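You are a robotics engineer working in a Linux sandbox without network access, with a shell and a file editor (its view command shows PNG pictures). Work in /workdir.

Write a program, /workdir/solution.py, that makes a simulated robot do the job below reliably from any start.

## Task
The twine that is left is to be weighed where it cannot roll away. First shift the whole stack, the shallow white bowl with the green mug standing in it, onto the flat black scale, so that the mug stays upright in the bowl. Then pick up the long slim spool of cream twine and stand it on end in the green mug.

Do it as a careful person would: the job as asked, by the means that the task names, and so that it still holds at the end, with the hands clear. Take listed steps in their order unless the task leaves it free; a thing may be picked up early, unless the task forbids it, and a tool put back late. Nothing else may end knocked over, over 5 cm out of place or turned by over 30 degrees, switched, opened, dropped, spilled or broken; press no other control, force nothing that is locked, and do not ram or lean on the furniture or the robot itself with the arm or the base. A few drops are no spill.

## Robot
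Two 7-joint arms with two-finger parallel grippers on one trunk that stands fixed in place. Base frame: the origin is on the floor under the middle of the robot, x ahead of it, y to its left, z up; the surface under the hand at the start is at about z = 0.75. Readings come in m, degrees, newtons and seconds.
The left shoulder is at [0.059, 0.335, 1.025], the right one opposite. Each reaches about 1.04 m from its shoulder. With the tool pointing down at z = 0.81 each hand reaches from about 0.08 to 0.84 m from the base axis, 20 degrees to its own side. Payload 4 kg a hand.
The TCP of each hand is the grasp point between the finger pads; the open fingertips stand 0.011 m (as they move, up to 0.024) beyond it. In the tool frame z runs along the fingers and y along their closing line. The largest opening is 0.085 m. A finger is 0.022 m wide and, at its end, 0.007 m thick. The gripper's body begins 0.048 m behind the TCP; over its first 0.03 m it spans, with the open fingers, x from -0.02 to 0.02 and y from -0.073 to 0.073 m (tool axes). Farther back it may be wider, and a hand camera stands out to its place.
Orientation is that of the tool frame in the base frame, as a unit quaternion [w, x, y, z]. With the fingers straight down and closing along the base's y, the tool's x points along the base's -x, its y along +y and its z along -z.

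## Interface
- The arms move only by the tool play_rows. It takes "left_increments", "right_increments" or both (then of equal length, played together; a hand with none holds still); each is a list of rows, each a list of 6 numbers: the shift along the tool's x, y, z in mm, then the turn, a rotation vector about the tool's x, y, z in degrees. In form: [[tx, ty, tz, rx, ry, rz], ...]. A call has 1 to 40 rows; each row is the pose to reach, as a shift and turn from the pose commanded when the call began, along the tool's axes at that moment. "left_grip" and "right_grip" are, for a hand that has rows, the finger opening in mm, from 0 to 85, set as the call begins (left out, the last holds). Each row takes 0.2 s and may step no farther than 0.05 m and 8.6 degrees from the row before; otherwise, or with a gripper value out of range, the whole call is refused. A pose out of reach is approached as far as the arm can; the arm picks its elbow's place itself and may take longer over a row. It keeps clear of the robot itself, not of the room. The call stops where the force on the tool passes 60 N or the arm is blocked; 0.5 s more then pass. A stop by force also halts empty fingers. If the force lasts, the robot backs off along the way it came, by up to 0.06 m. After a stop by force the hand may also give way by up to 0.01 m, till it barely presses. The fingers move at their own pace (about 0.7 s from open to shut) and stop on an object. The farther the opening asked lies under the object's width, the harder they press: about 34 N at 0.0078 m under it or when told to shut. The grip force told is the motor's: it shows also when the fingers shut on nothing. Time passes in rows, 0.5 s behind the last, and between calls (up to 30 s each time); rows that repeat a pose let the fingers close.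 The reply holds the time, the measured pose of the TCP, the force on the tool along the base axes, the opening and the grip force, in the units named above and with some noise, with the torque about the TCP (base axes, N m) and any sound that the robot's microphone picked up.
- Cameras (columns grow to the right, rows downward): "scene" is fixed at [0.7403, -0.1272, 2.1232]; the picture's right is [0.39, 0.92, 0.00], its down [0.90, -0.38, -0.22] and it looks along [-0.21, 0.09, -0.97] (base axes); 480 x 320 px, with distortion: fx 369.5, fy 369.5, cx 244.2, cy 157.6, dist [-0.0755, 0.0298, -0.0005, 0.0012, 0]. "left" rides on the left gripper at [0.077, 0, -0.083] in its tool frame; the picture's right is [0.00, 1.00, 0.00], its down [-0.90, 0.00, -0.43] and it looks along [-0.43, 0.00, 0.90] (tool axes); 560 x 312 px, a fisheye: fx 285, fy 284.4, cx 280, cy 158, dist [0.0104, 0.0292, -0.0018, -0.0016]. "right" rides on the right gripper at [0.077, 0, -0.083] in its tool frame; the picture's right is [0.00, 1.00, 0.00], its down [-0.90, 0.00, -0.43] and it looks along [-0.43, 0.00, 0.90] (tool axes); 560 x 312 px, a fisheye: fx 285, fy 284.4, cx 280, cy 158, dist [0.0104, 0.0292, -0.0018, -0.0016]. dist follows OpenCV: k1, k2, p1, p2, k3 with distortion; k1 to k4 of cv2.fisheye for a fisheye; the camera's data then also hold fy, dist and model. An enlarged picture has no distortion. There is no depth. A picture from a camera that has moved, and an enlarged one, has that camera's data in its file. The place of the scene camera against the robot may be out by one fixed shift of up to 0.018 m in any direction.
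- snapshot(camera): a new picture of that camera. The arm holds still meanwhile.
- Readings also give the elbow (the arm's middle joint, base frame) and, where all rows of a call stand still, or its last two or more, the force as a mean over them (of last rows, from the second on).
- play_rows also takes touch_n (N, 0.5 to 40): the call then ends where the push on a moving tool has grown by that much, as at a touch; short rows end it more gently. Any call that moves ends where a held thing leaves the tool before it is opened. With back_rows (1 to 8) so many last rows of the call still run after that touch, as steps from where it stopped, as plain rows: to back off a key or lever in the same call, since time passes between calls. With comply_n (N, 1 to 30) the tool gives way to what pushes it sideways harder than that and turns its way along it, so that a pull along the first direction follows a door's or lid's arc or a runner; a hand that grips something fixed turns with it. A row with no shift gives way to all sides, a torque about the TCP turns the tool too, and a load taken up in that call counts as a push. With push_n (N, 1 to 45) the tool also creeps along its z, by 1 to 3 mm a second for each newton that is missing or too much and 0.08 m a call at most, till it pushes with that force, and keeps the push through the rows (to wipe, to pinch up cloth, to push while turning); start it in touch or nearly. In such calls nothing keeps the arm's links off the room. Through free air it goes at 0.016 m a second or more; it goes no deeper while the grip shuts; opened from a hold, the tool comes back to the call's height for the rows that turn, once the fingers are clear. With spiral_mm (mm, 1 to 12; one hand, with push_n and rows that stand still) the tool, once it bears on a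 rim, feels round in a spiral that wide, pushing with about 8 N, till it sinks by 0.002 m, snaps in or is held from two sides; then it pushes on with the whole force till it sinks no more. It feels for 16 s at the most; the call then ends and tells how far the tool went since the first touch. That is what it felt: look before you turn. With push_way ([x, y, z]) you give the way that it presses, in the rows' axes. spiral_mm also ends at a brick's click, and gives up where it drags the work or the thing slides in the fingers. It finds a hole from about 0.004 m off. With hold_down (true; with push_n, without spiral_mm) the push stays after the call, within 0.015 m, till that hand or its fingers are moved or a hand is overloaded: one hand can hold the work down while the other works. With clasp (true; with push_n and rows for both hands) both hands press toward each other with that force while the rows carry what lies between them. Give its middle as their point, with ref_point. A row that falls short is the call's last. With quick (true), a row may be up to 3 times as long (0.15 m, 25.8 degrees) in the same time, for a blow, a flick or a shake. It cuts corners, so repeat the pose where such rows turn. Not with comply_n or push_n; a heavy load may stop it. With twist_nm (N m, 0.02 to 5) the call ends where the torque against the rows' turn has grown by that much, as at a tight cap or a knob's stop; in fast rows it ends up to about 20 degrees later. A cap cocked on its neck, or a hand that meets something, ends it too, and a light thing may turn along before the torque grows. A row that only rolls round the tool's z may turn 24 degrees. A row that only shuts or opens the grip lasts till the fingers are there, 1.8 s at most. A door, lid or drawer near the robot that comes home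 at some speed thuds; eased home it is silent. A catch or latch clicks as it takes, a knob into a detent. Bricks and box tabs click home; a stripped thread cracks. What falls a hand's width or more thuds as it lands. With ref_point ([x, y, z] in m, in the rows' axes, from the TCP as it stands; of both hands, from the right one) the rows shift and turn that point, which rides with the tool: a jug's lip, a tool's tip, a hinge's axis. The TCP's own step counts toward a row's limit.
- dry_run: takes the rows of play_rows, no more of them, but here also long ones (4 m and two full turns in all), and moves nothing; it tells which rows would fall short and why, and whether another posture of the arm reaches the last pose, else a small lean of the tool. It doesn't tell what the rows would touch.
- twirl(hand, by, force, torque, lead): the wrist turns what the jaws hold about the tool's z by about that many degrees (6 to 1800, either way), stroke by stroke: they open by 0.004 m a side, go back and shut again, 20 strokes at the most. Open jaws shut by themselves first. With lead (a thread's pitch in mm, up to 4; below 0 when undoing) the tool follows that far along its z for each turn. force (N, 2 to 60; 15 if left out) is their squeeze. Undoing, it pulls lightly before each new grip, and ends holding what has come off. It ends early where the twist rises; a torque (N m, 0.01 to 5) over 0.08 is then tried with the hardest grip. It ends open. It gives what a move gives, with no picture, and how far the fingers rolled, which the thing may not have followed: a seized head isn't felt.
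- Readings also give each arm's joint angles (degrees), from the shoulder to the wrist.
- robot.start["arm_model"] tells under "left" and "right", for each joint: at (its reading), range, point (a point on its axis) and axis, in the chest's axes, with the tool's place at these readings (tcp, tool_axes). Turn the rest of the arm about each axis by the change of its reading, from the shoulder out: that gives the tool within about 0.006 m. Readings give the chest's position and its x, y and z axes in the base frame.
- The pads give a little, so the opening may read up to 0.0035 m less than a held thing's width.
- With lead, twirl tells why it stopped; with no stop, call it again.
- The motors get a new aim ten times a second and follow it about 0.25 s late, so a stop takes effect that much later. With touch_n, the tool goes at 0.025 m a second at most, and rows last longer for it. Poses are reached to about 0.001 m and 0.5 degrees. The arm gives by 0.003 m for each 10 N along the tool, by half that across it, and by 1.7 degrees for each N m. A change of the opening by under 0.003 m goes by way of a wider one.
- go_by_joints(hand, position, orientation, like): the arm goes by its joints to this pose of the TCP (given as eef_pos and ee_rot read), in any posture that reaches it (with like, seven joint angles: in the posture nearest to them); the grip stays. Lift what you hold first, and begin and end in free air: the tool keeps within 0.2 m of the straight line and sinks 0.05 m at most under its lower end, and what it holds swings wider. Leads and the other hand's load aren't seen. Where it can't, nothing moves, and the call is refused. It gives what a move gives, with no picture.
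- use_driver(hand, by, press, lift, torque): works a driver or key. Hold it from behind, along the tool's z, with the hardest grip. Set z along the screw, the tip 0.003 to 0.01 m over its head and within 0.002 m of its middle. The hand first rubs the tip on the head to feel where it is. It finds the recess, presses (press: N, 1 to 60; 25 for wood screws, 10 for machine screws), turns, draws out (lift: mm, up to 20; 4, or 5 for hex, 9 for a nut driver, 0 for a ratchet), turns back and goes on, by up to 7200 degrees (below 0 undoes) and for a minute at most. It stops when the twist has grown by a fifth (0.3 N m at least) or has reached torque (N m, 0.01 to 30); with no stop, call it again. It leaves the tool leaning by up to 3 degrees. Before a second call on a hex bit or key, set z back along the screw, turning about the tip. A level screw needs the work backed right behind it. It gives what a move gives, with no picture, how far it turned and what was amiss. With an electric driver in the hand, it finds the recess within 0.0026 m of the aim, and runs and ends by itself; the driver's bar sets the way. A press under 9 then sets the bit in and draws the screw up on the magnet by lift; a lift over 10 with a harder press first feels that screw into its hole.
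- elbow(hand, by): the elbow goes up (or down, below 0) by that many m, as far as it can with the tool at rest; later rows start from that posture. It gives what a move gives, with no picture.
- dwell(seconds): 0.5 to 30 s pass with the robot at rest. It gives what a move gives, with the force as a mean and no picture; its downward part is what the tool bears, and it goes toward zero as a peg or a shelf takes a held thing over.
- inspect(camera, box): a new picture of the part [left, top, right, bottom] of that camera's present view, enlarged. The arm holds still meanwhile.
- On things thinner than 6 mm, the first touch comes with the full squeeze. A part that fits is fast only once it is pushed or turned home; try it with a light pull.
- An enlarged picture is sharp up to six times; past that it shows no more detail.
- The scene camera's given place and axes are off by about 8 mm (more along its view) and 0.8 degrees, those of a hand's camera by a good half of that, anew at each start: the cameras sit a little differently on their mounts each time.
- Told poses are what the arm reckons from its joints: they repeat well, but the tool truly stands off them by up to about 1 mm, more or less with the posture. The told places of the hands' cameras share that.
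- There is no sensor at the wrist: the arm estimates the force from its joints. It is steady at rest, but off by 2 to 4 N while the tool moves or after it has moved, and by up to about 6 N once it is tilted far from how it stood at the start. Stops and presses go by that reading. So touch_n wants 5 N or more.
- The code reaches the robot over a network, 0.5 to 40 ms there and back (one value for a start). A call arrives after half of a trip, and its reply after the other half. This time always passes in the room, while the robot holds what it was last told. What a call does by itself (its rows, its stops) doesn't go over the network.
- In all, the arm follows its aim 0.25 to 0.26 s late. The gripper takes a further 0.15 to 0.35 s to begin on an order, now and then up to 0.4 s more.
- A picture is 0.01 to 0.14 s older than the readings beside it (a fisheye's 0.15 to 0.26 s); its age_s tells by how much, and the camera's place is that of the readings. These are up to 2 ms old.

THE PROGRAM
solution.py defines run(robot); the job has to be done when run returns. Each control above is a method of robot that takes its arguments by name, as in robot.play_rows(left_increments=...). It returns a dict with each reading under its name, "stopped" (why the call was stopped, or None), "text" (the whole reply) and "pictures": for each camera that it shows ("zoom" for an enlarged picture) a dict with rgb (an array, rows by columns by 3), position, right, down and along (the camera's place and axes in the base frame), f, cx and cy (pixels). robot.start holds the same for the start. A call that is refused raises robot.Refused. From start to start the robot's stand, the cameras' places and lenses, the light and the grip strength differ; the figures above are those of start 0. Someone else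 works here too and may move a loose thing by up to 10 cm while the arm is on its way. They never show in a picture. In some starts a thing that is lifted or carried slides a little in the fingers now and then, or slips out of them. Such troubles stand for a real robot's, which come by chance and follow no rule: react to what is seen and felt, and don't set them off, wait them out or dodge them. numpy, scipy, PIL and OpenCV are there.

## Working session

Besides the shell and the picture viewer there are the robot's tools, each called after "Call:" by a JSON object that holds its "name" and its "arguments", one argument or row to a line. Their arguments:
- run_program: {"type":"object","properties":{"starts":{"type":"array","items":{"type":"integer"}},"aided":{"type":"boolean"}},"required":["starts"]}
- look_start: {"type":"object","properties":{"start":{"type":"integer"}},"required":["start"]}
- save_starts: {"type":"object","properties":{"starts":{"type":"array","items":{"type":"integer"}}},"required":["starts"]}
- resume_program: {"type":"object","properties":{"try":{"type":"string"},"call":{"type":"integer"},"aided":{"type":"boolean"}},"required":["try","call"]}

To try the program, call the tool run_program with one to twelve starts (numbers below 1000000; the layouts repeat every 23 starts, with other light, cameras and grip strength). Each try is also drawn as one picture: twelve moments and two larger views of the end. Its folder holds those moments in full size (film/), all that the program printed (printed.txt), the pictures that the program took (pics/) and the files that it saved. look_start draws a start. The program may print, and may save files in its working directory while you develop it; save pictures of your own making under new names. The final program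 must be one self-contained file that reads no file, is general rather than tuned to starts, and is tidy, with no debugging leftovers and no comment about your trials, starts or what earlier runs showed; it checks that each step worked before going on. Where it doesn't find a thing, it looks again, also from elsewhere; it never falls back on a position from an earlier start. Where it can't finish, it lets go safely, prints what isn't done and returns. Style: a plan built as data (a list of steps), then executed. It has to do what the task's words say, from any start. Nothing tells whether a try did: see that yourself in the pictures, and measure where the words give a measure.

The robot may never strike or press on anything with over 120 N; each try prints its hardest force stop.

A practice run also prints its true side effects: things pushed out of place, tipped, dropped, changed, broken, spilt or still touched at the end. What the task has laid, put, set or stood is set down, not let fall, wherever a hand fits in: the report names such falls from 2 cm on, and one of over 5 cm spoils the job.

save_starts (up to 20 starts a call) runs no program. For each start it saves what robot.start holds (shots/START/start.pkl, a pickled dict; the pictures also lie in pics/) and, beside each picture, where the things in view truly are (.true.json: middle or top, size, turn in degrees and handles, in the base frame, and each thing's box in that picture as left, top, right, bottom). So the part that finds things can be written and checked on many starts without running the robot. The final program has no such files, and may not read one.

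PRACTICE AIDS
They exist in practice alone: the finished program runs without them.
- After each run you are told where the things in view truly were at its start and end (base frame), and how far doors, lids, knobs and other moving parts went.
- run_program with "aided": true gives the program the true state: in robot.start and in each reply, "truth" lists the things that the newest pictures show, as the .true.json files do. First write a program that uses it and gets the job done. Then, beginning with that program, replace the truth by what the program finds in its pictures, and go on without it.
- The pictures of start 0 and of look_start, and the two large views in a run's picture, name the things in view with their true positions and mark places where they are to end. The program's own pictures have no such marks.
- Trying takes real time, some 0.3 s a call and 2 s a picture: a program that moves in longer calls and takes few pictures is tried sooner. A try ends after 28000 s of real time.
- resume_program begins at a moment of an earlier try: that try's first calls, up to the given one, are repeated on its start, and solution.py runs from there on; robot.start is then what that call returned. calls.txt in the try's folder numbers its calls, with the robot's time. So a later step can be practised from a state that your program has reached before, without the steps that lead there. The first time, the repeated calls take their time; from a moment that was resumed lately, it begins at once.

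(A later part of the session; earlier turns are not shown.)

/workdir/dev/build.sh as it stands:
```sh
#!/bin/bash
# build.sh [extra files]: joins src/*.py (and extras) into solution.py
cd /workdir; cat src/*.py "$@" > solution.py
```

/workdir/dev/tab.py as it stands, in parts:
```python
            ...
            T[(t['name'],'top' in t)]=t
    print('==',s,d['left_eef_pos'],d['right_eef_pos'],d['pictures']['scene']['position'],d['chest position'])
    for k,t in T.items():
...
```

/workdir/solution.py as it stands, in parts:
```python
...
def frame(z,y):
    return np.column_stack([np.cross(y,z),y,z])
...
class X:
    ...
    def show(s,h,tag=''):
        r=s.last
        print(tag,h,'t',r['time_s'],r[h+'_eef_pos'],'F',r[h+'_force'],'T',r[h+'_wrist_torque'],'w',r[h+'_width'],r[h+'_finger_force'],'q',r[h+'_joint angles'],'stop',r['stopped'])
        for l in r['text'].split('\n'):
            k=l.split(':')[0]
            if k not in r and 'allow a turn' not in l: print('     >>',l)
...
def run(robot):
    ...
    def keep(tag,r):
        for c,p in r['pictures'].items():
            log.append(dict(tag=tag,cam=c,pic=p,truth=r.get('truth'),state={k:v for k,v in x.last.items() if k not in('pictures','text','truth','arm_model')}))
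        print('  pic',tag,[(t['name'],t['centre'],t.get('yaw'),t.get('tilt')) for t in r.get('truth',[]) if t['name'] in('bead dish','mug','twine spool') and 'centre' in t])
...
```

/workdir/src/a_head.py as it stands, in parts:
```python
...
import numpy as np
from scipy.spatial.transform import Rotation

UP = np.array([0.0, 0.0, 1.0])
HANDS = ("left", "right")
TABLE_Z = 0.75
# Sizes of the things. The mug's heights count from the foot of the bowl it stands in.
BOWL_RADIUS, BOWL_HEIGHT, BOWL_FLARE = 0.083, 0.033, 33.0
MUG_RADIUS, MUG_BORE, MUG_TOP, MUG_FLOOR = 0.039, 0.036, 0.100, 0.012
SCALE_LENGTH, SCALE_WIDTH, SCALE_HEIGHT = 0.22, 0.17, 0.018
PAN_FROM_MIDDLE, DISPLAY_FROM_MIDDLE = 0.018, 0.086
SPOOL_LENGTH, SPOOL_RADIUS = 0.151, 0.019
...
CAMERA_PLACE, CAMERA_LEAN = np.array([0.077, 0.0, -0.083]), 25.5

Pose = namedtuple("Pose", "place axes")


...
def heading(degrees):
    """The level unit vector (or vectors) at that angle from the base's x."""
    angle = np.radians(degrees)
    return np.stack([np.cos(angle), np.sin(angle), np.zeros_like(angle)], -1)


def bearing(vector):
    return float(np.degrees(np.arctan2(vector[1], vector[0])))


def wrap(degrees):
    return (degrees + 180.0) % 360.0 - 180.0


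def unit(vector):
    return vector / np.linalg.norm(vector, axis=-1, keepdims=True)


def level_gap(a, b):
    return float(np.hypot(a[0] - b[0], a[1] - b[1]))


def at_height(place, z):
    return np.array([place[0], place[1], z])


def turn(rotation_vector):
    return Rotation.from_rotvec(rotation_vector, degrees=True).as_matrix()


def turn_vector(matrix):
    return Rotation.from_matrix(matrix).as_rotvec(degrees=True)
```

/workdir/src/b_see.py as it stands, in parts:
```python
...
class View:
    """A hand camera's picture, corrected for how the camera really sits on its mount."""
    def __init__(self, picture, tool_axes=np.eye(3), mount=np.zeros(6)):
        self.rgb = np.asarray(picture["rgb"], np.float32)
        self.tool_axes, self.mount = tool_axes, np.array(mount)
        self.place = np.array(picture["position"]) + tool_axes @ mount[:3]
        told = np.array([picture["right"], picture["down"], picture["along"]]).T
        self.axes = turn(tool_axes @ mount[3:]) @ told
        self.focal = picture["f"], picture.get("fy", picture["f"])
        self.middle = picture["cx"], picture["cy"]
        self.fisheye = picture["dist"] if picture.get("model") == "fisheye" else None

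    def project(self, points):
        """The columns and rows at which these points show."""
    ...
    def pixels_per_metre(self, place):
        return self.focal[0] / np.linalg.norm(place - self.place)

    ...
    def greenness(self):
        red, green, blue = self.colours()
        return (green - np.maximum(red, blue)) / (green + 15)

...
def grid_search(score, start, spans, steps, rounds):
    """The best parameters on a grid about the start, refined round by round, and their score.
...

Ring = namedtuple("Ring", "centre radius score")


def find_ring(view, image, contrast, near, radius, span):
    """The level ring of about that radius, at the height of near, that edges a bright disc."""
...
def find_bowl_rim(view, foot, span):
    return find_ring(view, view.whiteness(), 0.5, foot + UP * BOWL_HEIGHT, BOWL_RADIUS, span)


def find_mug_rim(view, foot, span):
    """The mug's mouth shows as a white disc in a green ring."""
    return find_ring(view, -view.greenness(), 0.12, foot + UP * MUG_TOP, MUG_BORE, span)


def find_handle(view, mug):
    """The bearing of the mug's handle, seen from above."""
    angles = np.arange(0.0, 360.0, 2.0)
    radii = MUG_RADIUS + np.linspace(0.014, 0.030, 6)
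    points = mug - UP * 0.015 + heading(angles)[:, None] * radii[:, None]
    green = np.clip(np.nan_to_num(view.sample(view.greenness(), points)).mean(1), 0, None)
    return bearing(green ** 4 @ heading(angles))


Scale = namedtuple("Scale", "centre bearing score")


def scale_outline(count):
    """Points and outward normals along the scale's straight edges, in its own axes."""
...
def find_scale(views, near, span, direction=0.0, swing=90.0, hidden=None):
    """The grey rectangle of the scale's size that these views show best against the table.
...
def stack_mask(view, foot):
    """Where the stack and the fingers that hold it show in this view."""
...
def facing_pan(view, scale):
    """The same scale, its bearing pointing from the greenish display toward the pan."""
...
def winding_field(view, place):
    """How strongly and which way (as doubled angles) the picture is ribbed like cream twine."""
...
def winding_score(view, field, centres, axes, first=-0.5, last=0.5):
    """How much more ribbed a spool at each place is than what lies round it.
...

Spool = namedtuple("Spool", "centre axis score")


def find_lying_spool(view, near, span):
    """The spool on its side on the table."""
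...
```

View /workdir/dev/g.png

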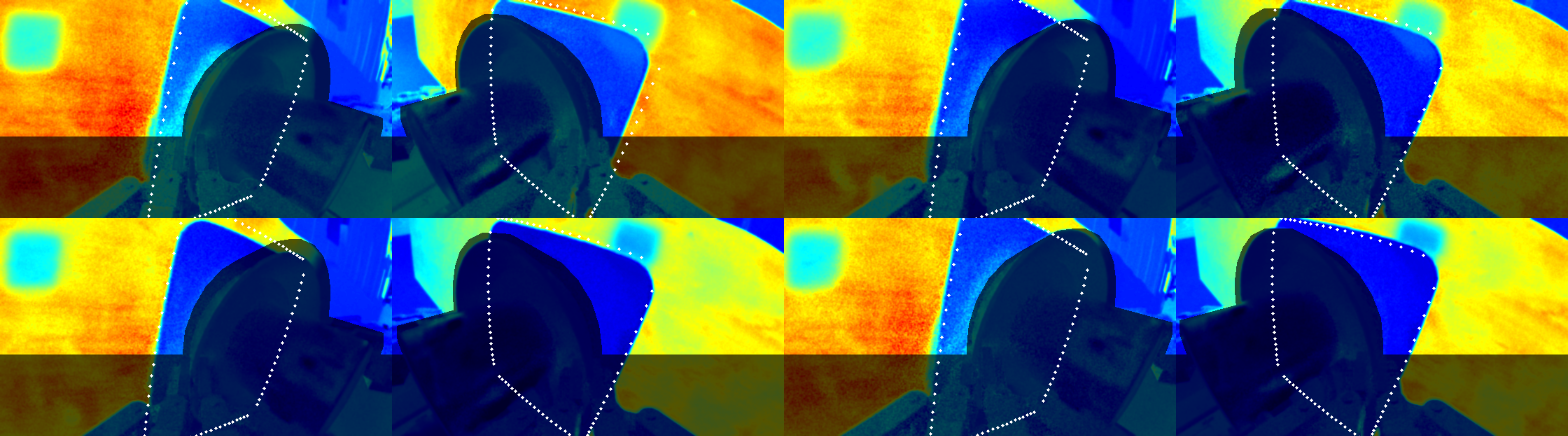

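```bash
cd /workdir && python - <<'E'
s=open('src/a_head.py').read()
s=s.replace('''from scipy.spatial.transform import Rotation
''','''from scipy.optimize import least_squares
from scipy.spatial.transform import Rotation
''')
s=s.replace("BOWL_RADIUS, BOWL_HEIGHT, BOWL_FLARE = 0.083,","BOWL_RADIUS, BOWL_HEIGHT, BOWL_FLARE = 0.0835,").replace("0.039, 0.036, 0.100","0.039, 0.037, 0.100")
s=s.replace('''Pose = namedtuple("Pose", "place axes")
''','''# The wrist lies this far behind the TCP and is at ease at these distances from the shoulder.
WRIST_BEHIND, WRIST_RANGE = 0.31, (0.28, 0.725)

BRISK, STEADY, GENTLE = 0.18, 0.08, 0.025   # top speeds of the tool, m/s
FREE_Z = 1.0                                # a TCP this high is above everything on the table
RIM_OPENING, SPOOL_OPENING, WIDE_OPEN = 26, 64, 85   # mm
CARRY_HEIGHT = 2 * SCALE_HEIGHT             # of the bowl's foot over the table
GRIP_FROM_MIDDLE = 0.052                    # where the spool is held; the rest goes in the mug

# Parts of the table to look at, one after the other, when a thing is sought.
NEAR_SPOTS = [np.array([0.45, y, TABLE_Z]) for y in (0.0, 0.3, -0.3)]
FAR_SPOTS = [np.array([0.77, y, TABLE_Z]) for y in (0.0, 0.25, -0.25)]

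Pose = namedtuple("Pose", "place axes")
Ring = namedtuple("Ring", "centre radius score")
Stack = namedtuple("Stack", "foot mouth handle")
Scale = namedtuple("Scale", "centre bearing score")
Spool = namedtuple("Spool", "centre axis score")


class Trouble(Exception):
    """A step has not worked."""
''')
s+='''
def pitched(direction, pitch):
    """Tool axes: the fingers pitched from straight down toward a bearing, on the camera's side."""
    ahead, angle = heading(direction), np.radians(pitch)
    x = ahead * np.cos(angle) + UP * np.sin(angle)
    z = ahead * np.sin(angle) - UP * np.cos(angle)
    return np.column_stack([x, np.cross(z, x), z])


def shifted(pose, shift):
    return Pose(pose.place + shift, pose.axes)


def backed(pose, distance):
    return shifted(pose, -distance * pose.axes[:, 2])


def between(start, end, share, long_way=False):
    """A pose on the way from start to end, swung about the vertical and tilted evenly."""
    change = end.axes @ start.axes.T
    quaternion = Rotation.from_matrix(change).as_quat()
    swing = wrap(2 * np.degrees(np.arctan2(quaternion[2], quaternion[3])))
    tilt = turn_vector(turn(-swing * UP) @ change)
    if long_way:
        swing -= np.copysign(360.0, swing)
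    return Pose(start.place + share * (end.place - start.place),
                turn(share * swing * UP) @ turn(share * tilt) @ start.axes)


def looking_pose(target, direction, slant, distance):
    """The camera sees the target clear of the fingers, along a line slanted toward a bearing."""
    axes = pitched(direction, slant + CAMERA_LEAN - 8)
    camera = target - distance * pitched(direction, slant)[:, 2]
    return Pose(camera - axes @ CAMERA_PLACE, axes)


def rim_pose(foot, direction):
    """The fingers astride the bowl's wall at that bearing, the camera away from the robot."""
    z = pitched(direction, -BOWL_FLARE)[:, 2]
    x = heading(direction + 90)
    x = x * np.copysign(1.0, x[0])
    rim = foot + UP * BOWL_HEIGHT + heading(direction) * (BOWL_RADIUS - 0.0025)
    return backed(Pose(rim, np.column_stack([x, np.cross(z, x), z])), 0.002)

'''
open('src/a_head.py','w').write(s)
s=open('src/b_see.py').read()
for n in('Ring = namedtuple("Ring", "centre radius score")\n\n\n','Scale = namedtuple("Scale", "centre bearing score")\n\n\n','Spool = namedtuple("Spool", "centre axis score")\n\n\n'): s=s.replace(n,'')
s=s.replace("        self.tool_axes, self.mount = tool_axes, np.array(mount)\n","        self.tool_axes = tool_axes\n")
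s=s.replace('''def find_handle(''','''def find_rims(view, foot, span):
    """The bowl's rim and the rim of the mug in it, or None if either does not show."""
    bowl = find_bowl_rim(view, foot, span)
    mug = find_mug_rim(view, at_height(bowl.centre, foot[2]), 0.03)
    return (bowl, mug) if bowl.score > 0.4 and mug.score > 0.2 else None


def fit_mount(sightings):
    """The camera's shift and turn on its mount with which its sightings of both rims agree.

    Also gives the worst disagreement that is left.
    """
    def errors(guess):
        for view, rims in sightings:
            for ring, radius, centre in zip(rims, (BOWL_RADIUS, MUG_BORE), guess[6:].reshape(2, 2)):
                ray = turn(view.tool_axes @ guess[3:6]) @ (ring.centre - view.place)
                seen = view.place + view.tool_axes @ guess[:3] + ray * radius / ring.radius
                error = seen - at_height(centre, ring.centre[2])
                # The ring's size tells its distance, but more roughly than its place its bearing.
                yield error - unit(ray) * (error @ unit(ray)) * (1 - radius / 0.3)

    def residuals(guess):
        return np.concatenate([*np.divide(list(errors(guess)), 0.0006),
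                               guess[:3] / 0.003, guess[3:6] / 0.35])

    start = np.concatenate([np.zeros(6), *(ring.centre[:2] for ring in sightings[0][1])])
    best = least_squares(residuals, start, x_scale="jac").x
    return best[:6], float(np.abs(list(errors(best))).max())


def mug_patch(view):
    """The largest green patch in the picture."""
    count, labels, stats, _ = cv2.connectedComponentsWithStats(np.uint8(view.greenness() > 0.2))
    return labels == 1 + np.argmax(stats[1:, cv2.CC_STAT_AREA]) if count > 1 else labels > 0


def overlap(first, second):
    return (first & second).sum() / max((first | second).sum(), 1)


def find_handle(''')
s+='''
def refit_spool(views, guess, shifts, tilts, part):
    """The spool near a guess: shifted by up to each of shifts, its axis bent by up to tilts."""
    fields = [winding_field(view, guess.centre) for view in views]
    pivot = SPOOL_LENGTH * np.mean(part)

    def placed(trials):
        axes = unit(guess.axis + trials[..., len(shifts):] @ tilts)
        centres = guess.centre + trials[..., :len(shifts)] @ shifts + pivot * (guess.axis - axes)
        return centres, axes

    def score(trials, _):
        return np.mean([winding_score(view, field, *placed(trials), *part)
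                        for view, field in zip(views, fields)], 0)

    ones = np.ones(len(shifts) + len(tilts))
    best, best_score = grid_search(score, 0 * ones, ones, ones / 4, 4)
    return Spool(*placed(best), best_score)

'''
open('src/b_see.py','w').write(s)
E
cat > src/c_rig.py <<'E'

# ---------------------------------------------------------------- moving

class Rig:
    """The two arms and their cameras, worked by poses in the base frame."""

    def __init__(self, robot):
        self.robot, self.state = robot, robot.start
        self.mounts = {hand: np.zeros(6) for hand in HANDS}
        self.start_poses = {hand: self.pose(hand) for hand in HANDS}
        chest, axes = np.array(self.state["chest position"]), np.array(self.state["chest axes"])
        self.shoulders = {hand: chest + np.array(self.state["arm_model"][hand]["point"][1]) @ axes
                          for hand in HANDS}

    def pose(self, hand):
        w, x, y, z = self.state[f"{hand}_ee_rot"]
        axes = Rotation.from_quat([x, y, z, w]).as_matrix()
        return Pose(np.array(self.state[f"{hand}_eef_pos"]), axes)

    def holds(self, hand, least, most):
        """Whether the fingers press on something of a width between these."""
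        return (least < self.state[f"{hand}_width"] < most
                and self.state[f"{hand}_finger_force"] > 8)

    def facing(self, hand, place):
        return bearing(place - self.shoulders[hand])

    def at_ease(self, hand, poses):
        wrists = np.array([backed(pose, WRIST_BEHIND).place for pose in poses])
        reaches = np.linalg.norm(wrists - self.shoulders[hand], axis=1)
        return WRIST_RANGE[0] < reaches.min() and reaches.max() < WRIST_RANGE[1]

    def rows(self, paths):
        """Each hand's list of poses as the rows that play_rows takes."""
        rows = {}
        for hand, poses in paths.items():
            place, axes = self.pose(hand)
            rows[f"{hand}_increments"] = [
                [*map(float, 1000 * (pose.place - place) @ axes),
                 *map(float, turn_vector(axes.T @ pose.axes))] for pose in poses]
        return rows

    def can_follow(self, routes):
        """Whether the hands reach every pose on their routes, from where they are."""
        paths = {hand: [between(start, end, share)
                        for start, end in zip([self.pose(hand), *route], route)
                        for share in (0.25, 0.5, 0.75, 1.0)] for hand, route in routes.items()}
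        try:
            return "fall short" not in self.robot.dry_run(**self.rows(paths))["text"]
        except self.robot.Refused:
            return False

    def move(self, goals, speed=BRISK, grip=None, touch=None):
        """Ease the hands to their goals together; tell whether they got there."""
        starts = {hand: self.pose(hand) for hand in goals}
        seconds = max(max(np.linalg.norm(goal.place - starts[hand].place) / speed,
                          np.linalg.norm(turn_vector(goal.axes.T @ starts[hand].axes)) / 35)
                      for hand, goal in goals.items())
        shares = np.linspace(0, 1, int(np.clip(1.5 * seconds / 0.2, 2, 38)) + 2)[1:]
        shares = np.append(shares ** 2 * (3 - 2 * shares), 1.0)
        options = self.rows({hand: [between(starts[hand], goal, share) for share in shares]
                             for hand, goal in goals.items()})
        if grip is not None:
            options.update({f"{hand}_grip": grip for hand in goals})
        if touch is not None:
            options["touch_n"] = touch
        self.state = self.robot.play_rows(**options)
        return all(self.is_at(hand, goal) for hand, goal in goals.items())

    def is_at(self, hand, goal):
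        pose = self.pose(hand)
        return (np.linalg.norm(pose.place - goal.place) < 0.004
                and np.linalg.norm(turn_vector(pose.axes.T @ goal.axes)) < 2.5)

    def set_grip(self, hands, opening):
        options = {f"{hand}_increments": [[0.0] * 6] * 6 for hand in hands}
        options.update({f"{hand}_grip": opening for hand in hands})
        self.state = self.robot.play_rows(**options)

    def lower(self, hands, expected):
        """Go down until what is held bears on something; tell how much sooner than expected."""
        goals = {hand: shifted(self.pose(hand), -UP * (expected + 0.008)) for hand in hands}
        heights = [self.pose(hands[0]).place[2]]
        for touch in (5, 6, 7):
            self.move(goals, GENTLE, touch=touch)
            heights.append(self.pose(hands[0]).place[2])
            early = expected - (heights[0] - heights[-1])
            if early < 0.003 or (touch > 5 and heights[-2] - heights[-1] < 0.003):
                break
        return early

    def fly(self, hand, choices, grip=None):
        """Take an empty hand through free air to the first of these poses that it reaches."""
        choices = [pose for pose in choices if self.at_ease(hand, [pose])]
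        for pose in choices:
            round_about = between(self.pose(hand), pose, 0.5, long_way=True)
            for route in ([pose], [round_about, pose]):
                if (self.can_follow({hand: route})
                        and all(self.move({hand: leg}, grip=grip) for leg in route)):
                    return
        for pose in choices:
            x, y, z, w = map(float, Rotation.from_matrix(pose.axes).as_quat())
            try:
                self.state = self.robot.go_by_joints(hand=hand, position=pose.place.tolist(),
                                                     orientation=[w, x, y, z])
            except self.robot.Refused:
                continue
            if self.move({hand: pose}, grip=grip):
                return
        raise Trouble(f"the {hand} hand cannot get where it has to be")

    def rise(self, hands):
        """Back the hands out along their fingers and up, if they are down among the things."""
        low = [hand for hand in hands if self.pose(hand).place[2] < FREE_Z - 0.06]
        if low:
            self.move({hand: backed(self.pose(hand), 0.1) for hand in low}, STEADY)
            self.move({hand: shifted(self.pose(hand),
                                     UP * max(FREE_Z - self.pose(hand).place[2], 0))
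                       for hand in low})

    def park(self, hand):
        """Take a hand up and out to its own side."""
        place = self.shoulders[hand] * [1, 1.4, 1] + [0.4, 0, 0.1]
        if level_gap(self.pose(hand).place, place) > 0.02:
            self.rise([hand])
            now = bearing(self.pose(hand).axes[:, 0])
            self.fly(hand, [Pose(place, pitched(way, 0)) for way in (now, 0)], WIDE_OPEN)

    def hover_over(self, hand, target, distance, roll=0.0, slant=0.0):
        """Bring a hand's camera over the target, leaning or turning it if the reach calls for it."""
        self.park(other(hand))
        self.rise([hand])
        direction = self.facing(hand, target) + roll
        self.fly(hand, [looking_pose(target, direction + swing, slant + lean, distance)
                        for lean in (0, 15, 30, -15) for swing in (0, 25, -25)], WIDE_OPEN)

    def look(self, hand):
        picture = self.robot.snapshot(camera=hand)["pictures"][hand]
        return View(picture, self.pose(hand).axes, self.mounts[hand])

    def zoom(self, hand, target, radius):
        """An enlarged view of all that lies within the radius of the target."""
        pose, start = self.pose(hand), self.start_poses[hand]
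        whole = View(self.robot.start["pictures"][hand])
        target = start.place + start.axes @ pose.axes.T @ (target - pose.place)
        size = np.array(whole.rgb.shape[1::-1])
        half = int(min(radius * whole.pixels_per_metre(target), size.min() / 2))
        middle = np.clip(whole.project(target), half, size - half).astype(int)
        box = [int(edge) for edge in (*(middle - half), *(middle + half))]
        picture = self.robot.inspect(camera=hand, box=box)["pictures"]["zoom"]
        return View(picture, pose.axes, self.mounts[hand])


def other(hand):
    return HANDS[1 - HANDS.index(hand)]

E
cat > src/d_job.py <<'E'

# ---------------------------------------------------------------- the job

class Job:
    """What is known of the things so far, and the steps that are done with them."""

    def __init__(self, robot):
        self.rig = Rig(robot)
        self.stack = self.scale = self.spool = None
        self.load = None           # what the hands carry: "stack", "spool" or None
        self.patches = None        # how the mug looked to each hand when the bowl was taken
        self.hand = None           # the hand that handles the spool
        self.held = None           # the spool in that hand's tool frame
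        self.upright = None        # that hand's axes for standing the spool
        self.way_back = []         # poses that lead back to where the spool lay

    # -- finding the stack and the scale

    @property
    def pan(self):
        return self.scale.centre + heading(self.scale.bearing) * PAN_FROM_MIDDLE

    def resting_place(self, place):
        """That place at the height of what lies under it: the scale or the table."""
        if self.scale:
            along, across, _ = (place - self.scale.centre) @ turn(UP * self.scale.bearing)
            if abs(along) < SCALE_LENGTH / 2 and abs(across) < SCALE_WIDTH / 2:
                return at_height(place, self.scale.centre[2])
        return at_height(place, TABLE_Z)

    def nearest_hand(self, place):
        """The left hand does the looking, except far over on the right."""
        return "left" if place[1] > self.rig.shoulders["right"][1] * 0.7 else "right"

    def view_from_above(self, place, distance):
        hand = self.nearest_hand(place)
        self.rig.hover_over(hand, place, distance)
        return self.rig.look(hand)

    def measure_stack(self, near):
        """Look straight down on the stack; give the view, or None if the stack is not there."""
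        foot = self.resting_place(near)
        view = self.view_from_above(foot, 0.35)
        rims = find_rims(view, foot, 0.13)
        if rims is None:
            return None
        bowl, mug = (ring.centre for ring in rims)
        self.stack = Stack(at_height(bowl, foot[2]), mug, find_handle(view, mug))
        return view if level_gap(bowl, foot) < 0.03 else self.measure_stack(bowl)

    def locate_stack(self):
        if self.stack and self.measure_stack(self.stack.foot):
            return
        for spot in NEAR_SPOTS + FAR_SPOTS:
            rims = find_rims(self.view_from_above(spot, 0.5), spot, 0.3)
            if rims and self.measure_stack(rims[0].centre):
                return
        raise Trouble("the bowl with the green mug is nowhere to be seen")

    def true_cameras(self):
        """See the stack from three sides with each hand, to learn how its camera sits."""
        for hand in reversed(HANDS):
            self.rig.mounts[hand] = np.zeros(6)
            sightings = []
            for distance, roll, slant in ((0.40, -120, 0), (0.27, 60, 0), (0.30, 0, 22)):
                self.rig.hover_over(hand, self.stack.foot, distance, roll, slant)
                view = self.rig.look(hand)
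                sightings.append((view, find_rims(view, self.stack.foot, 0.03)))
                if sightings[-1][1] is None:
                    raise Trouble("the stack is no longer where it was")
            mount, disagreement = fit_mount(sightings)
            if disagreement > 0.003:
                raise Trouble("the views of the stack do not agree")
            self.rig.mounts[hand] = mount

    def locate_scale(self):
        for spot in ([self.scale.centre] if self.scale else []) + NEAR_SPOTS + FAR_SPOTS:
            rough = find_scale([self.view_from_above(spot, 0.5)], spot, 0.35)
            if rough.score < 0.3:
                continue
            view = self.view_from_above(rough.centre, 0.38)
            scale = find_scale([view], rough.centre, 0.12, self.scale.bearing if self.scale else 0)
            if scale.score > 0.4:
                self.scale = scale if self.scale else facing_pan(view, scale)
                return
        raise Trouble("the scale is nowhere to be seen")

    # -- shifting the stack

    def stack_is_on_pan(self):
        return level_gap(self.stack.foot, self.pan) < 0.018

    def rim_grips(self):
        """Bearings for the two hands on the rim, clear of the handle, the most opposite first."""
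        pairs = [(right + 180 + skew, right)
                 for skew in (0, -9, 9, -18, 18, -27, 27, -36, 36)
                 for right in sorted(np.arange(-140.0, -39.0, 2.0), key=lambda b: abs(b + 90))]
        for pair in pairs:
            if all(abs(wrap(direction - self.stack.handle)) > 31 for direction in pair):
                yield {hand: rim_pose(self.stack.foot, way) for hand, way in zip(HANDS, pair)}

    def carry_route(self, grip):
        """One hand's poses, from above the rim to after it has let go on the scale."""
        lifted = shifted(grip, UP * (TABLE_Z + CARRY_HEIGHT - self.stack.foot[2]))
        placed = shifted(grip, self.pan - self.stack.foot)
        return [backed(grip, 0.2), grip, lifted, shifted(placed, UP * SCALE_HEIGHT), placed,
                backed(placed, 0.1)]

    def reach_for_rim(self):
        """Bring both hands over a pair of grips from which they can carry the bowl all the way."""
        rig = self.rig
        choices = (grips for grips in self.rim_grips()
                   if all(rig.at_ease(hand, self.carry_route(grips[hand])) for hand in HANDS))
        for grips in itertools.islice(choices, 0, 30, 5):
            for hand in HANDS:
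                rig.fly(hand, [backed(grips[hand], 0.2)], RIM_OPENING)
            if rig.can_follow({hand: self.carry_route(grips[hand]) for hand in HANDS}):
                return grips
        raise Trouble("the hands cannot carry the bowl from where it stands to the scale")

    def take_stack(self):
        rig = self.rig
        self.locate_stack()
        if self.stack_is_on_pan():
            return
        grips = self.reach_for_rim()
        for distance in (0.11, 0.04):
            if not rig.move({hand: backed(grips[hand], distance) for hand in HANDS}, STEADY):
                raise Trouble("the hands were stopped above the bowl")
            rims = [find_bowl_rim(rig.look(hand), self.stack.foot, 0.12) for hand in HANDS]
            best = max(rims, key=lambda ring: ring.score)
            if best.score < 0.3 or level_gap(best.centre, self.stack.foot) > 0.008:
                raise Trouble("the bowl is no longer where it was")
        if not rig.move(grips, GENTLE, touch=8):
            raise Trouble("the fingers met something on their way to the rim")
        rig.set_grip(HANDS, 0)
        self.load = "stack"
        if len(self.hands_on_rim()) < 2:
            raise Trouble("the fingers have not caught the rim")
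        self.patches = {hand: mug_patch(rig.look(hand)) for hand in HANDS}

    def hands_on_rim(self):
        return [hand for hand in HANDS if self.rig.holds(hand, 0.002, 0.014)]

    def move_stack(self, foot):
        """Carry the stack, level, until its foot is there."""
        rig = self.rig
        shift = foot - self.stack.foot
        goals = {hand: shifted(rig.pose(hand), shift) for hand in HANDS}
        for _ in range(3):
            arrived = rig.move(goals, STEADY)
            if arrived or not self.hands_on_rim():
                break
        shift = shift + rig.pose("left").place - goals["left"].place
        self.stack = self.stack._replace(foot=self.stack.foot + shift)
        if not self.hands_on_rim():
            raise Trouble("the bowl has slipped out of the fingers")
        if not arrived:
            raise Trouble("the hands were stopped with the bowl")

    def lift_stack(self):
        if self.load != "stack":
            return
        self.move_stack(at_height(self.stack.foot, TABLE_Z + CARRY_HEIGHT))
        if any(overlap(mug_patch(self.rig.look(hand)), self.patches[hand]) < 0.75 for hand in HANDS):
            raise Trouble("the stack has shifted in the fingers")

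    def carry_stack(self):
        """Carry the stack over the pan, and see that the scale still lies under it."""
        if self.load != "stack":
            return
        for _ in range(3):
            self.move_stack(at_height(self.pan, TABLE_Z + CARRY_HEIGHT))
            scale = find_scale([self.rig.look(hand) for hand in HANDS], self.scale.centre, 0.12,
                               self.scale.bearing, 30, lambda view: stack_mask(view, self.stack.foot))
            if scale.score < 0.08 or level_gap(scale.centre, self.scale.centre) < 0.015:
                return
            self.scale = scale

    def set_stack_down(self):
        if self.load != "stack":
            return
        rest = self.resting_place(self.stack.foot)
        if self.hands_on_rim():
            self.rig.lower(HANDS, self.stack.foot[2] - rest[2])
        self.rig.set_grip(HANDS, RIM_OPENING)
        self.load, self.stack = None, self.stack._replace(foot=rest)
        self.rig.rise(HANDS)

    def check_stack(self):
        view = self.measure_stack(self.stack.foot)
        if view is None:
            raise Trouble("the mug and bowl are not to be seen on the scale")
        scale = find_scale([view], self.scale.centre, 0.12, self.scale.bearing, 45)
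        if scale.score < 0.3:
            raise Trouble("the scale is not to be seen under the bowl")
        self.scale = scale
        if not self.stack_is_on_pan():
            raise Trouble("the bowl stands off the middle of the scale")

    # -- standing the spool

    def locate_spool(self):
        rig = self.rig
        for spot in ([self.spool.centre] if self.spool else []) + FAR_SPOTS + NEAR_SPOTS:
            hand, spot = self.nearest_hand(spot), at_height(spot, TABLE_Z)
            rig.hover_over(hand, spot, 0.45)
            rough = find_lying_spool(rig.zoom(hand, spot, 0.22), spot, 0.2)
            if rough.score < 0.35:
                continue
            rig.hover_over(hand, rough.centre, 0.3)
            spool = find_lying_spool(rig.zoom(hand, rough.centre, 0.13), rough.centre, 0.05)
            if spool.score > 0.55:
                self.spool = spool
                return
        raise Trouble("the spool is nowhere to be seen")

    def spool_grip(self, direction, pitch):
        """The fingers round one end of the lying spool, pointing along it toward the other."""
        place = self.spool.centre - heading(direction) * GRIP_FROM_MIDDLE + UP * 0.006
        return Pose(place, pitched(direction, pitch))

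    def spool_route(self, grip, upright):
        """The poses from the grip to where the spool hangs upright just over the mug.

        It comes at the mug from the side, so that the loose twine stays outside.
        """
        over = self.stack.mouth + UP * (GRIP_FROM_MIDDLE + SPOOL_LENGTH / 2 + 0.04)
        aside = unit(at_height(grip.place - over, 0))
        high = at_height(grip.place - 0.05 * aside, over[2] - 0.02)
        return [shifted(grip, UP * 0.06), Pose(high, grip.axes),
                Pose(over + 0.13 * aside, upright), Pose(over, upright)]

    def spool_plans(self):
        """Each hand, grip and upright pose that could do, the handiest first."""
        for hand, pitch in itertools.product(HANDS, (52, 60)):
            facing, along = self.rig.facing(hand, self.spool.centre), bearing(self.spool.axis)
            ways = (45, 65, 25, 90, 0, -35) if hand == "left" else (-45, -65, -90, -25, 0)
            for direction in sorted((along, along + 180), key=lambda d: abs(wrap(d - facing))):
                for way in ways:
                    yield hand, self.spool_grip(direction, pitch), pitched(way, pitch - 90)

    def reach_for_spool(self):
        """Bring a hand over a grip from which it can take the spool all the way into the mug."""
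        rig = self.rig
        for hand, grip, upright in self.spool_plans():
            route = self.spool_route(grip, upright)
            standing = shifted(route[-1], -UP * (0.04 + MUG_TOP - MUG_FLOOR))
            route = [shifted(backed(grip, 0.12), UP * 0.1), backed(grip, 0.12), grip, *route,
                     standing, backed(standing, 0.1)]
            if rig.at_ease(hand, route):
                rig.park(other(hand))
                rig.fly(hand, route[:1], SPOOL_OPENING)
                if rig.can_follow({hand: route[1:]}):
                    self.hand, self.upright = hand, upright
                    return grip
        raise Trouble("neither hand can take the spool from where it lies to the mug")

    def take_spool(self):
        rig = self.rig
        grip = self.reach_for_spool()
        if not rig.move({self.hand: backed(grip, 0.12)}):
            raise Trouble("the hand was stopped above the spool")
        seen = find_lying_spool(rig.zoom(self.hand, self.spool.centre, 0.12), self.spool.centre, 0.03)
        if (seen.score < 0.5 or level_gap(seen.centre, self.spool.centre) > 0.012
                or abs(seen.axis @ self.spool.axis) < np.cos(np.radians(8))):
            raise Trouble("the spool is no longer where it was")
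        if not (rig.move({self.hand: backed(grip, 0.045)}, STEADY)
                and rig.move({self.hand: grip}, GENTLE, touch=7)):
            raise Trouble("the fingers met something on their way to the spool")
        self.way_back = [grip]
        self.close_on_spool(self.spool)

    def close_on_spool(self, spool):
        self.rig.set_grip([self.hand], 0)
        if not self.holds_spool():
            self.rig.set_grip([self.hand], SPOOL_OPENING)
            raise Trouble("the fingers have not caught the spool")
        self.load = "spool"
        self.note_hold(spool)

    def holds_spool(self):
        return self.rig.holds(self.hand, 1.5 * SPOOL_RADIUS, 2.7 * SPOOL_RADIUS)

    def note_hold(self, spool):
        """Keep how the spool lies in the hand, its axis toward its free end.

        The pads centre it along their closing line.
        """
        place, axes = self.rig.pose(self.hand)
        centre, axis = (spool.centre - place) @ axes * [1, 0, 1], spool.axis @ axes * [1, 0, 1]
        self.held = Spool(centre, unit(axis) * np.sign(axis @ centre), spool.score)

    def move_spool(self, goal, speed=STEADY):
        """A tug on the loose twine can end a move early; go on if the spool is still held."""
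        for _ in range(4):
            arrived = self.rig.move({self.hand: goal}, speed)
            if not self.holds_spool():
                self.load = None
                raise Trouble("the spool has slipped out of the fingers")
            if arrived:
                return
        raise Trouble("the hand was stopped with the spool")

    def carry_spool(self):
        for goal in self.spool_route(self.way_back[0], self.upright)[:-1]:
            self.move_spool(goal, 0.12)
            self.way_back.append(goal)
        closing = bearing(self.upright[:, 1])
        target = self.stack.mouth + UP * 0.05
        watcher = other(self.hand)
        side = min((closing, closing + 180),
                   key=lambda d: abs(wrap(d - self.rig.facing(watcher, target))))
        self.rig.fly(watcher, [looking_pose(target, side + swing + flip, slant * (-1 if flip else 1), 0.33)
                               for swing in (0, -20, 20, -40, 40) for slant in (60, 50)
                               for flip in (180, 0)], WIDE_OPEN)

    def watch_mug(self):
        """See from the side that the stack still stands where it did, and follow it if not."""
        foot = self.stack.foot
        rims = find_rims(self.rig.look(other(self.hand)), foot, 0.12)
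        if rims is None:
            raise Trouble("the mug is not to be seen")
        if level_gap(rims[0].centre, foot) > 0.012:
            raise Trouble("the stack is no longer where it was")

    def watch_spool(self):
        """See from the side how the spool really lies in the fingers."""
        place, axes = self.rig.pose(self.hand)
        guess = Spool(place + axes @ self.held.centre, axes @ self.held.axis, 0)
        sideways = np.cross(axes[:, 1], guess.axis)
        view = self.rig.zoom(other(self.hand), guess.centre, 0.12)
        spool = refit_spool([view], guess, np.array([0.025 * sideways, 0.025 * guess.axis]),
                            np.array([0.4 * sideways]), (-0.22, 0.5))
        if spool.score < 0.35:
            raise Trouble("the spool is not to be seen in the fingers")
        self.note_hold(spool)
        return spool

    def hanging_pose(self, clearance):
        """The hand's pose that has the spool upright, its end that far over the mug's mouth."""
        axis = self.upright @ self.held.axis
        axes = turn(np.degrees(np.cross(axis, -UP))) @ self.upright
        end = self.held.centre + self.held.axis * SPOOL_LENGTH / 2
        return Pose(self.stack.mouth + UP * clearance - axes @ end, axes)

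    def aim_spool(self):
        self.watch_mug()
        self.move_spool(self.hanging_pose(0.04))
        for _ in range(4):
            spool = self.watch_spool()
            end = spool.centre + spool.axis * SPOOL_LENGTH / 2
            aimed = level_gap(end, self.stack.mouth) < 0.005 and level_gap(spool.axis, UP) < 0.06
            self.move_spool(self.hanging_pose(0.02))
            if aimed:
                return
        raise Trouble("the spool will not stay aimed at the mug")

    def stand_spool(self):
        early = self.rig.lower([self.hand], 0.02 + MUG_TOP - MUG_FLOOR)
        if early > 0.04 and self.holds_spool():
            self.move_spool(self.hanging_pose(0.04))
            raise Trouble("the spool has caught on the mug")
        self.rig.set_grip([self.hand], SPOOL_OPENING + 8)
        self.load = None
        self.rig.move({self.hand: backed(self.rig.pose(self.hand), 0.1)}, STEADY)

    def check_spool(self):
        middle = self.stack.mouth + UP * (MUG_FLOOR - MUG_TOP + SPOOL_LENGTH / 2)
        views = [self.rig.zoom(hand, self.stack.mouth + UP * 0.02, 0.09) for hand in HANDS]
        level = np.eye(3)[:2]
        spool = refit_spool(views, Spool(middle, UP, 0), 0.03 * level, 0.32 * level, (0.1, 0.5))
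        if spool.score < 0.3:
            raise Trouble("the spool is not to be seen in the mug")
        self.spool = spool

    # -- leaving

    def let_go(self):
        """Set down whatever is still held, and take the hands clear."""
        self.set_stack_down()
        if self.load == "spool":
            self.rig.park(other(self.hand))
            for pose in reversed(self.way_back[1:]):
                self.rig.move({self.hand: pose}, 0.12)
            self.rig.lower([self.hand], self.rig.pose(self.hand).place[2] - self.way_back[0].place[2])
            self.rig.set_grip([self.hand], SPOOL_OPENING)
            self.load = None
        self.rig.rise(HANDS)
        for hand in HANDS:
            self.rig.park(hand)


# ---------------------------------------------------------------- the plan

Step = namedtuple("Step", "name action again_from")

PLAN = [
    Step("find the stack", Job.locate_stack, "find the stack"),
    Step("true the cameras", Job.true_cameras, "find the stack"),
    Step("find the scale", Job.locate_scale, "find the scale"),
    Step("take the bowl by its rim", Job.take_stack, "take the bowl by its rim"),
    Step("lift the stack", Job.lift_stack, "take the bowl by its rim"),
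    Step("carry it over the scale", Job.carry_stack, "find the scale"),
    Step("set it down", Job.set_stack_down, "find the scale"),
    Step("check the stack on the scale", Job.check_stack, "find the scale"),
    Step("find the spool", Job.locate_spool, "find the spool"),
    Step("take the spool", Job.take_spool, "find the spool"),
    Step("carry it to the mug", Job.carry_spool, "find the spool"),
    Step("aim it at the mug", Job.aim_spool, "check the stack on the scale"),
    Step("stand it in the mug", Job.stand_spool, "check the stack on the scale"),
    Step("check the spool in the mug", Job.check_spool, "check the stack on the scale"),
    Step("take the hands clear", Job.let_go, "take the hands clear"),
]
TRIES_PER_STEP = 4


def run(robot):
    job = Job(robot)
    names = [step.name for step in PLAN]
    failures = dict.fromkeys(names, 0)
    index = 0
    while index < len(PLAN):
        step = PLAN[index]
        try:
            step.action(job)
            index += 1
        except (Trouble, robot.Refused) as trouble:
            print(f"{step.name}: {trouble}")
            failures[step.name] += 1
            try:
                job.let_go()
            except (Trouble, robot.Refused) as further:
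                print(f"taking the hands clear: {further}")
            if failures[step.name] == TRIES_PER_STEP:
                print("Not done: " + "; ".join(names[index:]) + ".")
                return
            index = names.index(step.again_from)
    print("Done: the stack is on the scale and the spool stands in the mug.")
E
cat > dev/wrap.py <<'E'


# ---------------------------------------------------------------- dev logging
import pickle as _pickle, sys as _sys, traceback as _tb, time as _time
_LOG = []; _OUT = open("dev.txt", "w"); _TRUTH = {}; _STEP = [""]
np.set_printoptions(precision=4, suppress=True, linewidth=200)
def _p(*a): print(*a, file=_OUT, flush=True)
class _Robot:
    def __init__(s, r): s._r = r; s.start = r.start; s.Refused = r.Refused; s.last = r.start
    def __getattr__(s, name):
        f = getattr(s._r, name)
        def call(**k):
            try: r = f(**k)
            except s._r.Refused as e:
                _p("   REFUSED", name, e); raise
            if name == "dry_run":
                if "fall short" in r["text"] or "every row" not in r["text"]: _p("   dry", r["text"][:230].replace("\n", " "))
                return r
            if "left_eef_pos" in r:
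                s.last = r
                hs = [h for h in HANDS if h + "_increments" in k or k.get("hand") == h]
                _p("  ", name[:4], r["time_s"], *[f"{h[0]} {r[h+'_eef_pos']} w{r[h+'_width']} F{r[h+'_force']} q{[round(v) for v in r[h+'_joint angles']]}" for h in hs], "STOP " + str(r["stopped"]) if r["stopped"] else "",
                   *[">> " + l for l in r["text"].split("\n") if l.split(":")[0] not in r and "allow a turn" not in l and l.strip()])
            for c, pic in r.get("pictures", {}).items():
                _LOG.append(dict(tag=_STEP[0], cam=c, hand=k.get("camera"), pic=pic, truth=r.get("truth"), mount=_JOB[0].rig.mounts.get(k.get("camera")),
                                 state={a: b for a, b in s.last.items() if a not in ("pictures", "text", "truth", "arm_model")}))
                _p("   PIC", len(_LOG) - 1, k, *[f"{t['name']} {t['centre']} y{t.get('yaw')} t{t.get('tilt')}" for t in r.get("truth") or [] if t["name"] in ("bead dish", "mug", "twine spool", "cord scale") and "centre" in t])
            return r
        return call
def _spy(name):
    f = globals()[name]
    def g(*a, **k):
        r = f(*a, **k); _p("      ", name, r); return r
    globals()[name] = g
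for _n in ("find_bowl_rim", "find_mug_rim", "fit_mount", "find_scale", "facing_pan", "find_lying_spool", "refit_spool", "overlap", "find_handle"): _spy(_n)
_JOB = [None]
def _wrap(step):
    def act(job):
        _JOB[0] = job; _STEP[0] = step.name; _p("==", step.name)
        try: step.action(job)
        except Trouble as t:
            _p("!! TROUBLE", t); raise
    return step._replace(action=act)
PLAN = [_wrap(s) for s in PLAN]
_run = run
def run(robot):
    try: _run(_Robot(robot))
    except Exception: _p(_tb.format_exc()); raise
    finally: _pickle.dump(_LOG, open("log.pkl", "wb"))
E
dev/build.sh dev/wrap.py; python -m pyflakes solution.py 2>/dev/null; python -c "import ast;ast.parse(open('/workdir/solution.py').read())"; wc -l src/*
```

```text
  131 src/a_head.py
  280 src/b_see.py
  156 src/c_rig.py
  439 src/d_job.py
 1006 total
```

Call:
{"name": "run_program", "arguments": {
  "starts": [0,1,2],
  "aided": true
}}

```text
start 0: the program ran to its end; ended at 186 s after 116 calls; force stops 0; side effects: none; picture: runs/010_start0/film.png
truly, at the start (base frame, m): bead dish middle [0.42, -0.1, 0.767], turned -90.0 degrees; cord scale pan top [0.418, 0.23, 0.768], turned -90.0 degrees; twine spool middle [0.836, 0.03, 0.77], turned 56.0 degrees; mug top [0.42, -0.1, 0.762], turned -90.0 degrees; mug middle [0.42, -0.118, 0.802], turned -90.0 degrees; cord scale middle [0.4, 0.23, 0.759], turned -90.0 degrees; cord scale tare button middle [0.314, 0.175, 0.769], slid to -0.0 (shut 0.0, open 0.002); green note middle [0.611, -0.021, 0.752], its own corners [[0.626, 0.011, 0.752], [0.579, -0.007, 0.752], [0.597, -0.054, 0.752], [0.644, -0.036, 0.752]], 100% lying open; knot guide leaflet middle [0.622, 0.01, 0.751], its own corners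 [[0.654, 0.066, 0.751], [0.58, 0.059, 0.752], [0.591, -0.045, 0.751], [0.664, -0.038, 0.751]], 100% lying open; lesson leaflet middle [0.634, 0.018, 0.752], its own corners [[0.662, 0.075, 0.752], [0.589, 0.064, 0.752], [0.606, -0.04, 0.752], [0.679, -0.028, 0.752]], 100% lying open
truly, at the end (base frame, m): bead dish middle [0.421, 0.229, 0.785], turned -90.0 degrees; cord scale pan top [0.418, 0.23, 0.768], turned -90.0 degrees; twine spool middle [0.423, 0.226, 0.856], turned 45.0 degrees; mug top [0.421, 0.228, 0.78], turned -90.0 degrees; masking tape middle [0.61, 0.49, 0.762], turned -90.0 degrees; plaited cord middle [0.441, 0.199, 0.841]; mug middle [0.421, 0.21, 0.82], turned -90.0 degrees; dial middle [0.62, 0.65, 0.798], turned to 0.0 degrees (shut 0.0, open 355.0); kitchen timer middle [0.62, 0.65, 0.767], turned -90.0 degrees; tape measure middle [0.72, 0.41, 0.783], turned -60.0 degrees; cord scale middle [0.4, 0.23, 0.759], turned -90.0 degrees
truly, parts that move: cord scale tare button slides from 0 (shut) to 2 (open) mm: -0 at the start, -0 to -0 on the way, -0 at the end; dial turns from 0 (shut) to 355 (open) degrees: 0 at the start, 0 to 0 on the way, 0 at the end; phone side button slides from 0 (shut) to 1 (open) mm: -0 at the start, -0 to -0 on the way, -0 at the end; row counter reset key slides from 0 (shut) to 2 (open) mm: -0 at the start, -0 to -0 on the way, -0 at the end
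Done: the stack is on the scale and the spool stands in the mug.

start 1: the program ran to its end; ended at 219 s after 136 calls; force stops 0; side effects: none; picture: runs/010_start1/film.png
truly, at the start (base frame, m): bead dish middle [0.42, -0.2, 0.767], turned -90.0 degrees; cord scale pan top [0.418, 0.13, 0.768], turned -90.0 degrees; twine spool middle [0.836, -0.07, 0.77], turned 56.0 degrees; mug top [0.42, -0.2, 0.762], turned -90.0 degrees; cord scale middle [0.4, 0.13, 0.759], turned -90.0 degrees; mug middle [0.42, -0.218, 0.802], turned -90.0 degrees; cord scale tare button middle [0.314, 0.075, 0.769], slid to -0.0 (shut 0.0, open 0.002); knot guide leaflet middle [0.622, -0.09, 0.751], its own corners [[0.654, -0.034, 0.751], [0.58, -0.041, 0.752], [0.591, -0.145, 0.751], [0.664, -0.138, 0.751]], 100% lying open; lesson leaflet middle [0.634, -0.082, 0.752], its own corners [[0.662, -0.025, 0.752], [0.589, -0.036, 0.752], [0.606, -0.14, 0.752], [0.679, -0.128, 0.752]], 100% lying open; green note middle [0.611, -0.121, 0.752], its own corners [[0.626, -0.089, 0.752], [0.579, -0.107, 0.752], [0.597, -0.154, 0.752], [0.644, -0.136, 0.752]], 100% lying open; mobile phone middle [0.715, -0.009, 0.756], turned -96.0 degrees; hanger cord middle [0.75, -0.171, 0.764]; tape measure middle [0.72, 0.31, 0.783], turned -60.0 degrees; masking tape middle [0.61, 0.39, 0.762], turned -90.0 degrees
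truly, at the end (base frame, m): bead dish middle [0.42, 0.129, 0.785], turned -91.0 degrees; cord scale pan top [0.418, 0.13, 0.768], turned -90.0 degrees; twine spool middle [0.42, 0.124, 0.856], turned 40.0 degrees; mug top [0.42, 0.129, 0.78], turned -91.0 degrees; dial middle [0.62, 0.55, 0.798], turned to 0.0 degrees (shut 0.0, open 355.0); kitchen timer middle [0.62, 0.55, 0.767], turned -90.0 degrees; masking tape middle [0.61, 0.39, 0.762], turned -90.0 degrees
truly, parts that move: cord scale tare button slides from 0 (shut) to 2 (open) mm: -0 at the start, -0 to -0 on the way, -0 at the end; dial turns from 0 (shut) to 355 (open) degrees: 0 at the start, 0 to 0 on the way, 0 at the end; phone side button slides from 0 (shut) to 1 (open) mm: -0 at the start, -0 to -0 on the way, -0 at the end; row counter reset key slides from 0 (shut) to 2 (open) mm: -0 at the start, -0 to -0 on the way, -0 at the end
Done: the stack is on the scale and the spool stands in the mug.

start 2: the program ran to its end; ended at 181 s after 113 calls; force stops 0; side effects: none; picture: runs/010_start2/film.png
truly, at the start (base frame, m): bead dish middle [0.42, -0.15, 0.767], turned -90.0 degrees; cord scale pan top [0.418, 0.18, 0.768], turned -90.0 degrees; twine spool middle [0.836, -0.02, 0.77], turned 56.0 degrees; mug top [0.42, -0.15, 0.762], turned -90.0 degrees; cord scale middle [0.4, 0.18, 0.759], turned -90.0 degrees; cord scale tare button middle [0.314, 0.125, 0.769], slid to -0.0 (shut 0.0, open 0.002); mug middle [0.42, -0.168, 0.802], turned -90.0 degrees; knot guide leaflet middle [0.622, -0.04, 0.751], its own corners [[0.654, 0.016, 0.751], [0.58, 0.009, 0.752], [0.591, -0.095, 0.751], [0.664, -0.088, 0.751]], 100% lying open; lesson leaflet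 middle [0.634, -0.032, 0.752], its own corners [[0.662, 0.025, 0.752], [0.589, 0.014, 0.752], [0.606, -0.09, 0.752], [0.679, -0.078, 0.752]], 100% lying open; green note middle [0.611, -0.071, 0.752], its own corners [[0.626, -0.039, 0.752], [0.579, -0.057, 0.752], [0.597, -0.104, 0.752], [0.644, -0.086, 0.752]], 100% lying open; mobile phone middle [0.715, 0.041, 0.756], turned -96.0 degrees; masking tape middle [0.61, 0.44, 0.762], turned -90.0 degrees; tape measure middle [0.72, 0.36, 0.783], turned -60.0 degrees
truly, at the end (base frame, m): bead dish middle [0.418, 0.181, 0.785], turned -91.0 degrees; cord scale pan top [0.418, 0.18, 0.768], turned -90.0 degrees; twine spool middle [0.419, 0.177, 0.856], turned 36.0 degrees; mug top [0.419, 0.181, 0.78], turned -91.0 degrees; dial middle [0.62, 0.6, 0.798], turned to 0.0 degrees (shut 0.0, open 355.0); masking tape middle [0.61, 0.44, 0.762], turned -90.0 degrees; kitchen timer middle [0.62, 0.6, 0.767], turned -90.0 degrees; plaited cord middle [0.444, 0.176, 0.829]; mug middle [0.419, 0.163, 0.82], turned -91.0 degrees; tape measure middle [0.72, 0.36, 0.783], turned -60.0 degrees
truly, parts that move: cord scale tare button slides from 0 (shut) to 2 (open) mm: -0 at the start, -0 to -0 on the way, -0 at the end; dial turns from 0 (shut) to 355 (open) degrees: 0 at the start, 0 to 0 on the way, 0 at the end; phone side button slides from 0 (shut) to 1 (open) mm: -0 at the start, -0 to -0 on the way, -0 at the end; row counter reset key slides from 0 (shut) to 2 (open) mm: -0 at the start, -0 to -0 on the way, -0 at the end
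Done: the stack is on the scale and the spool stands in the mug.
```

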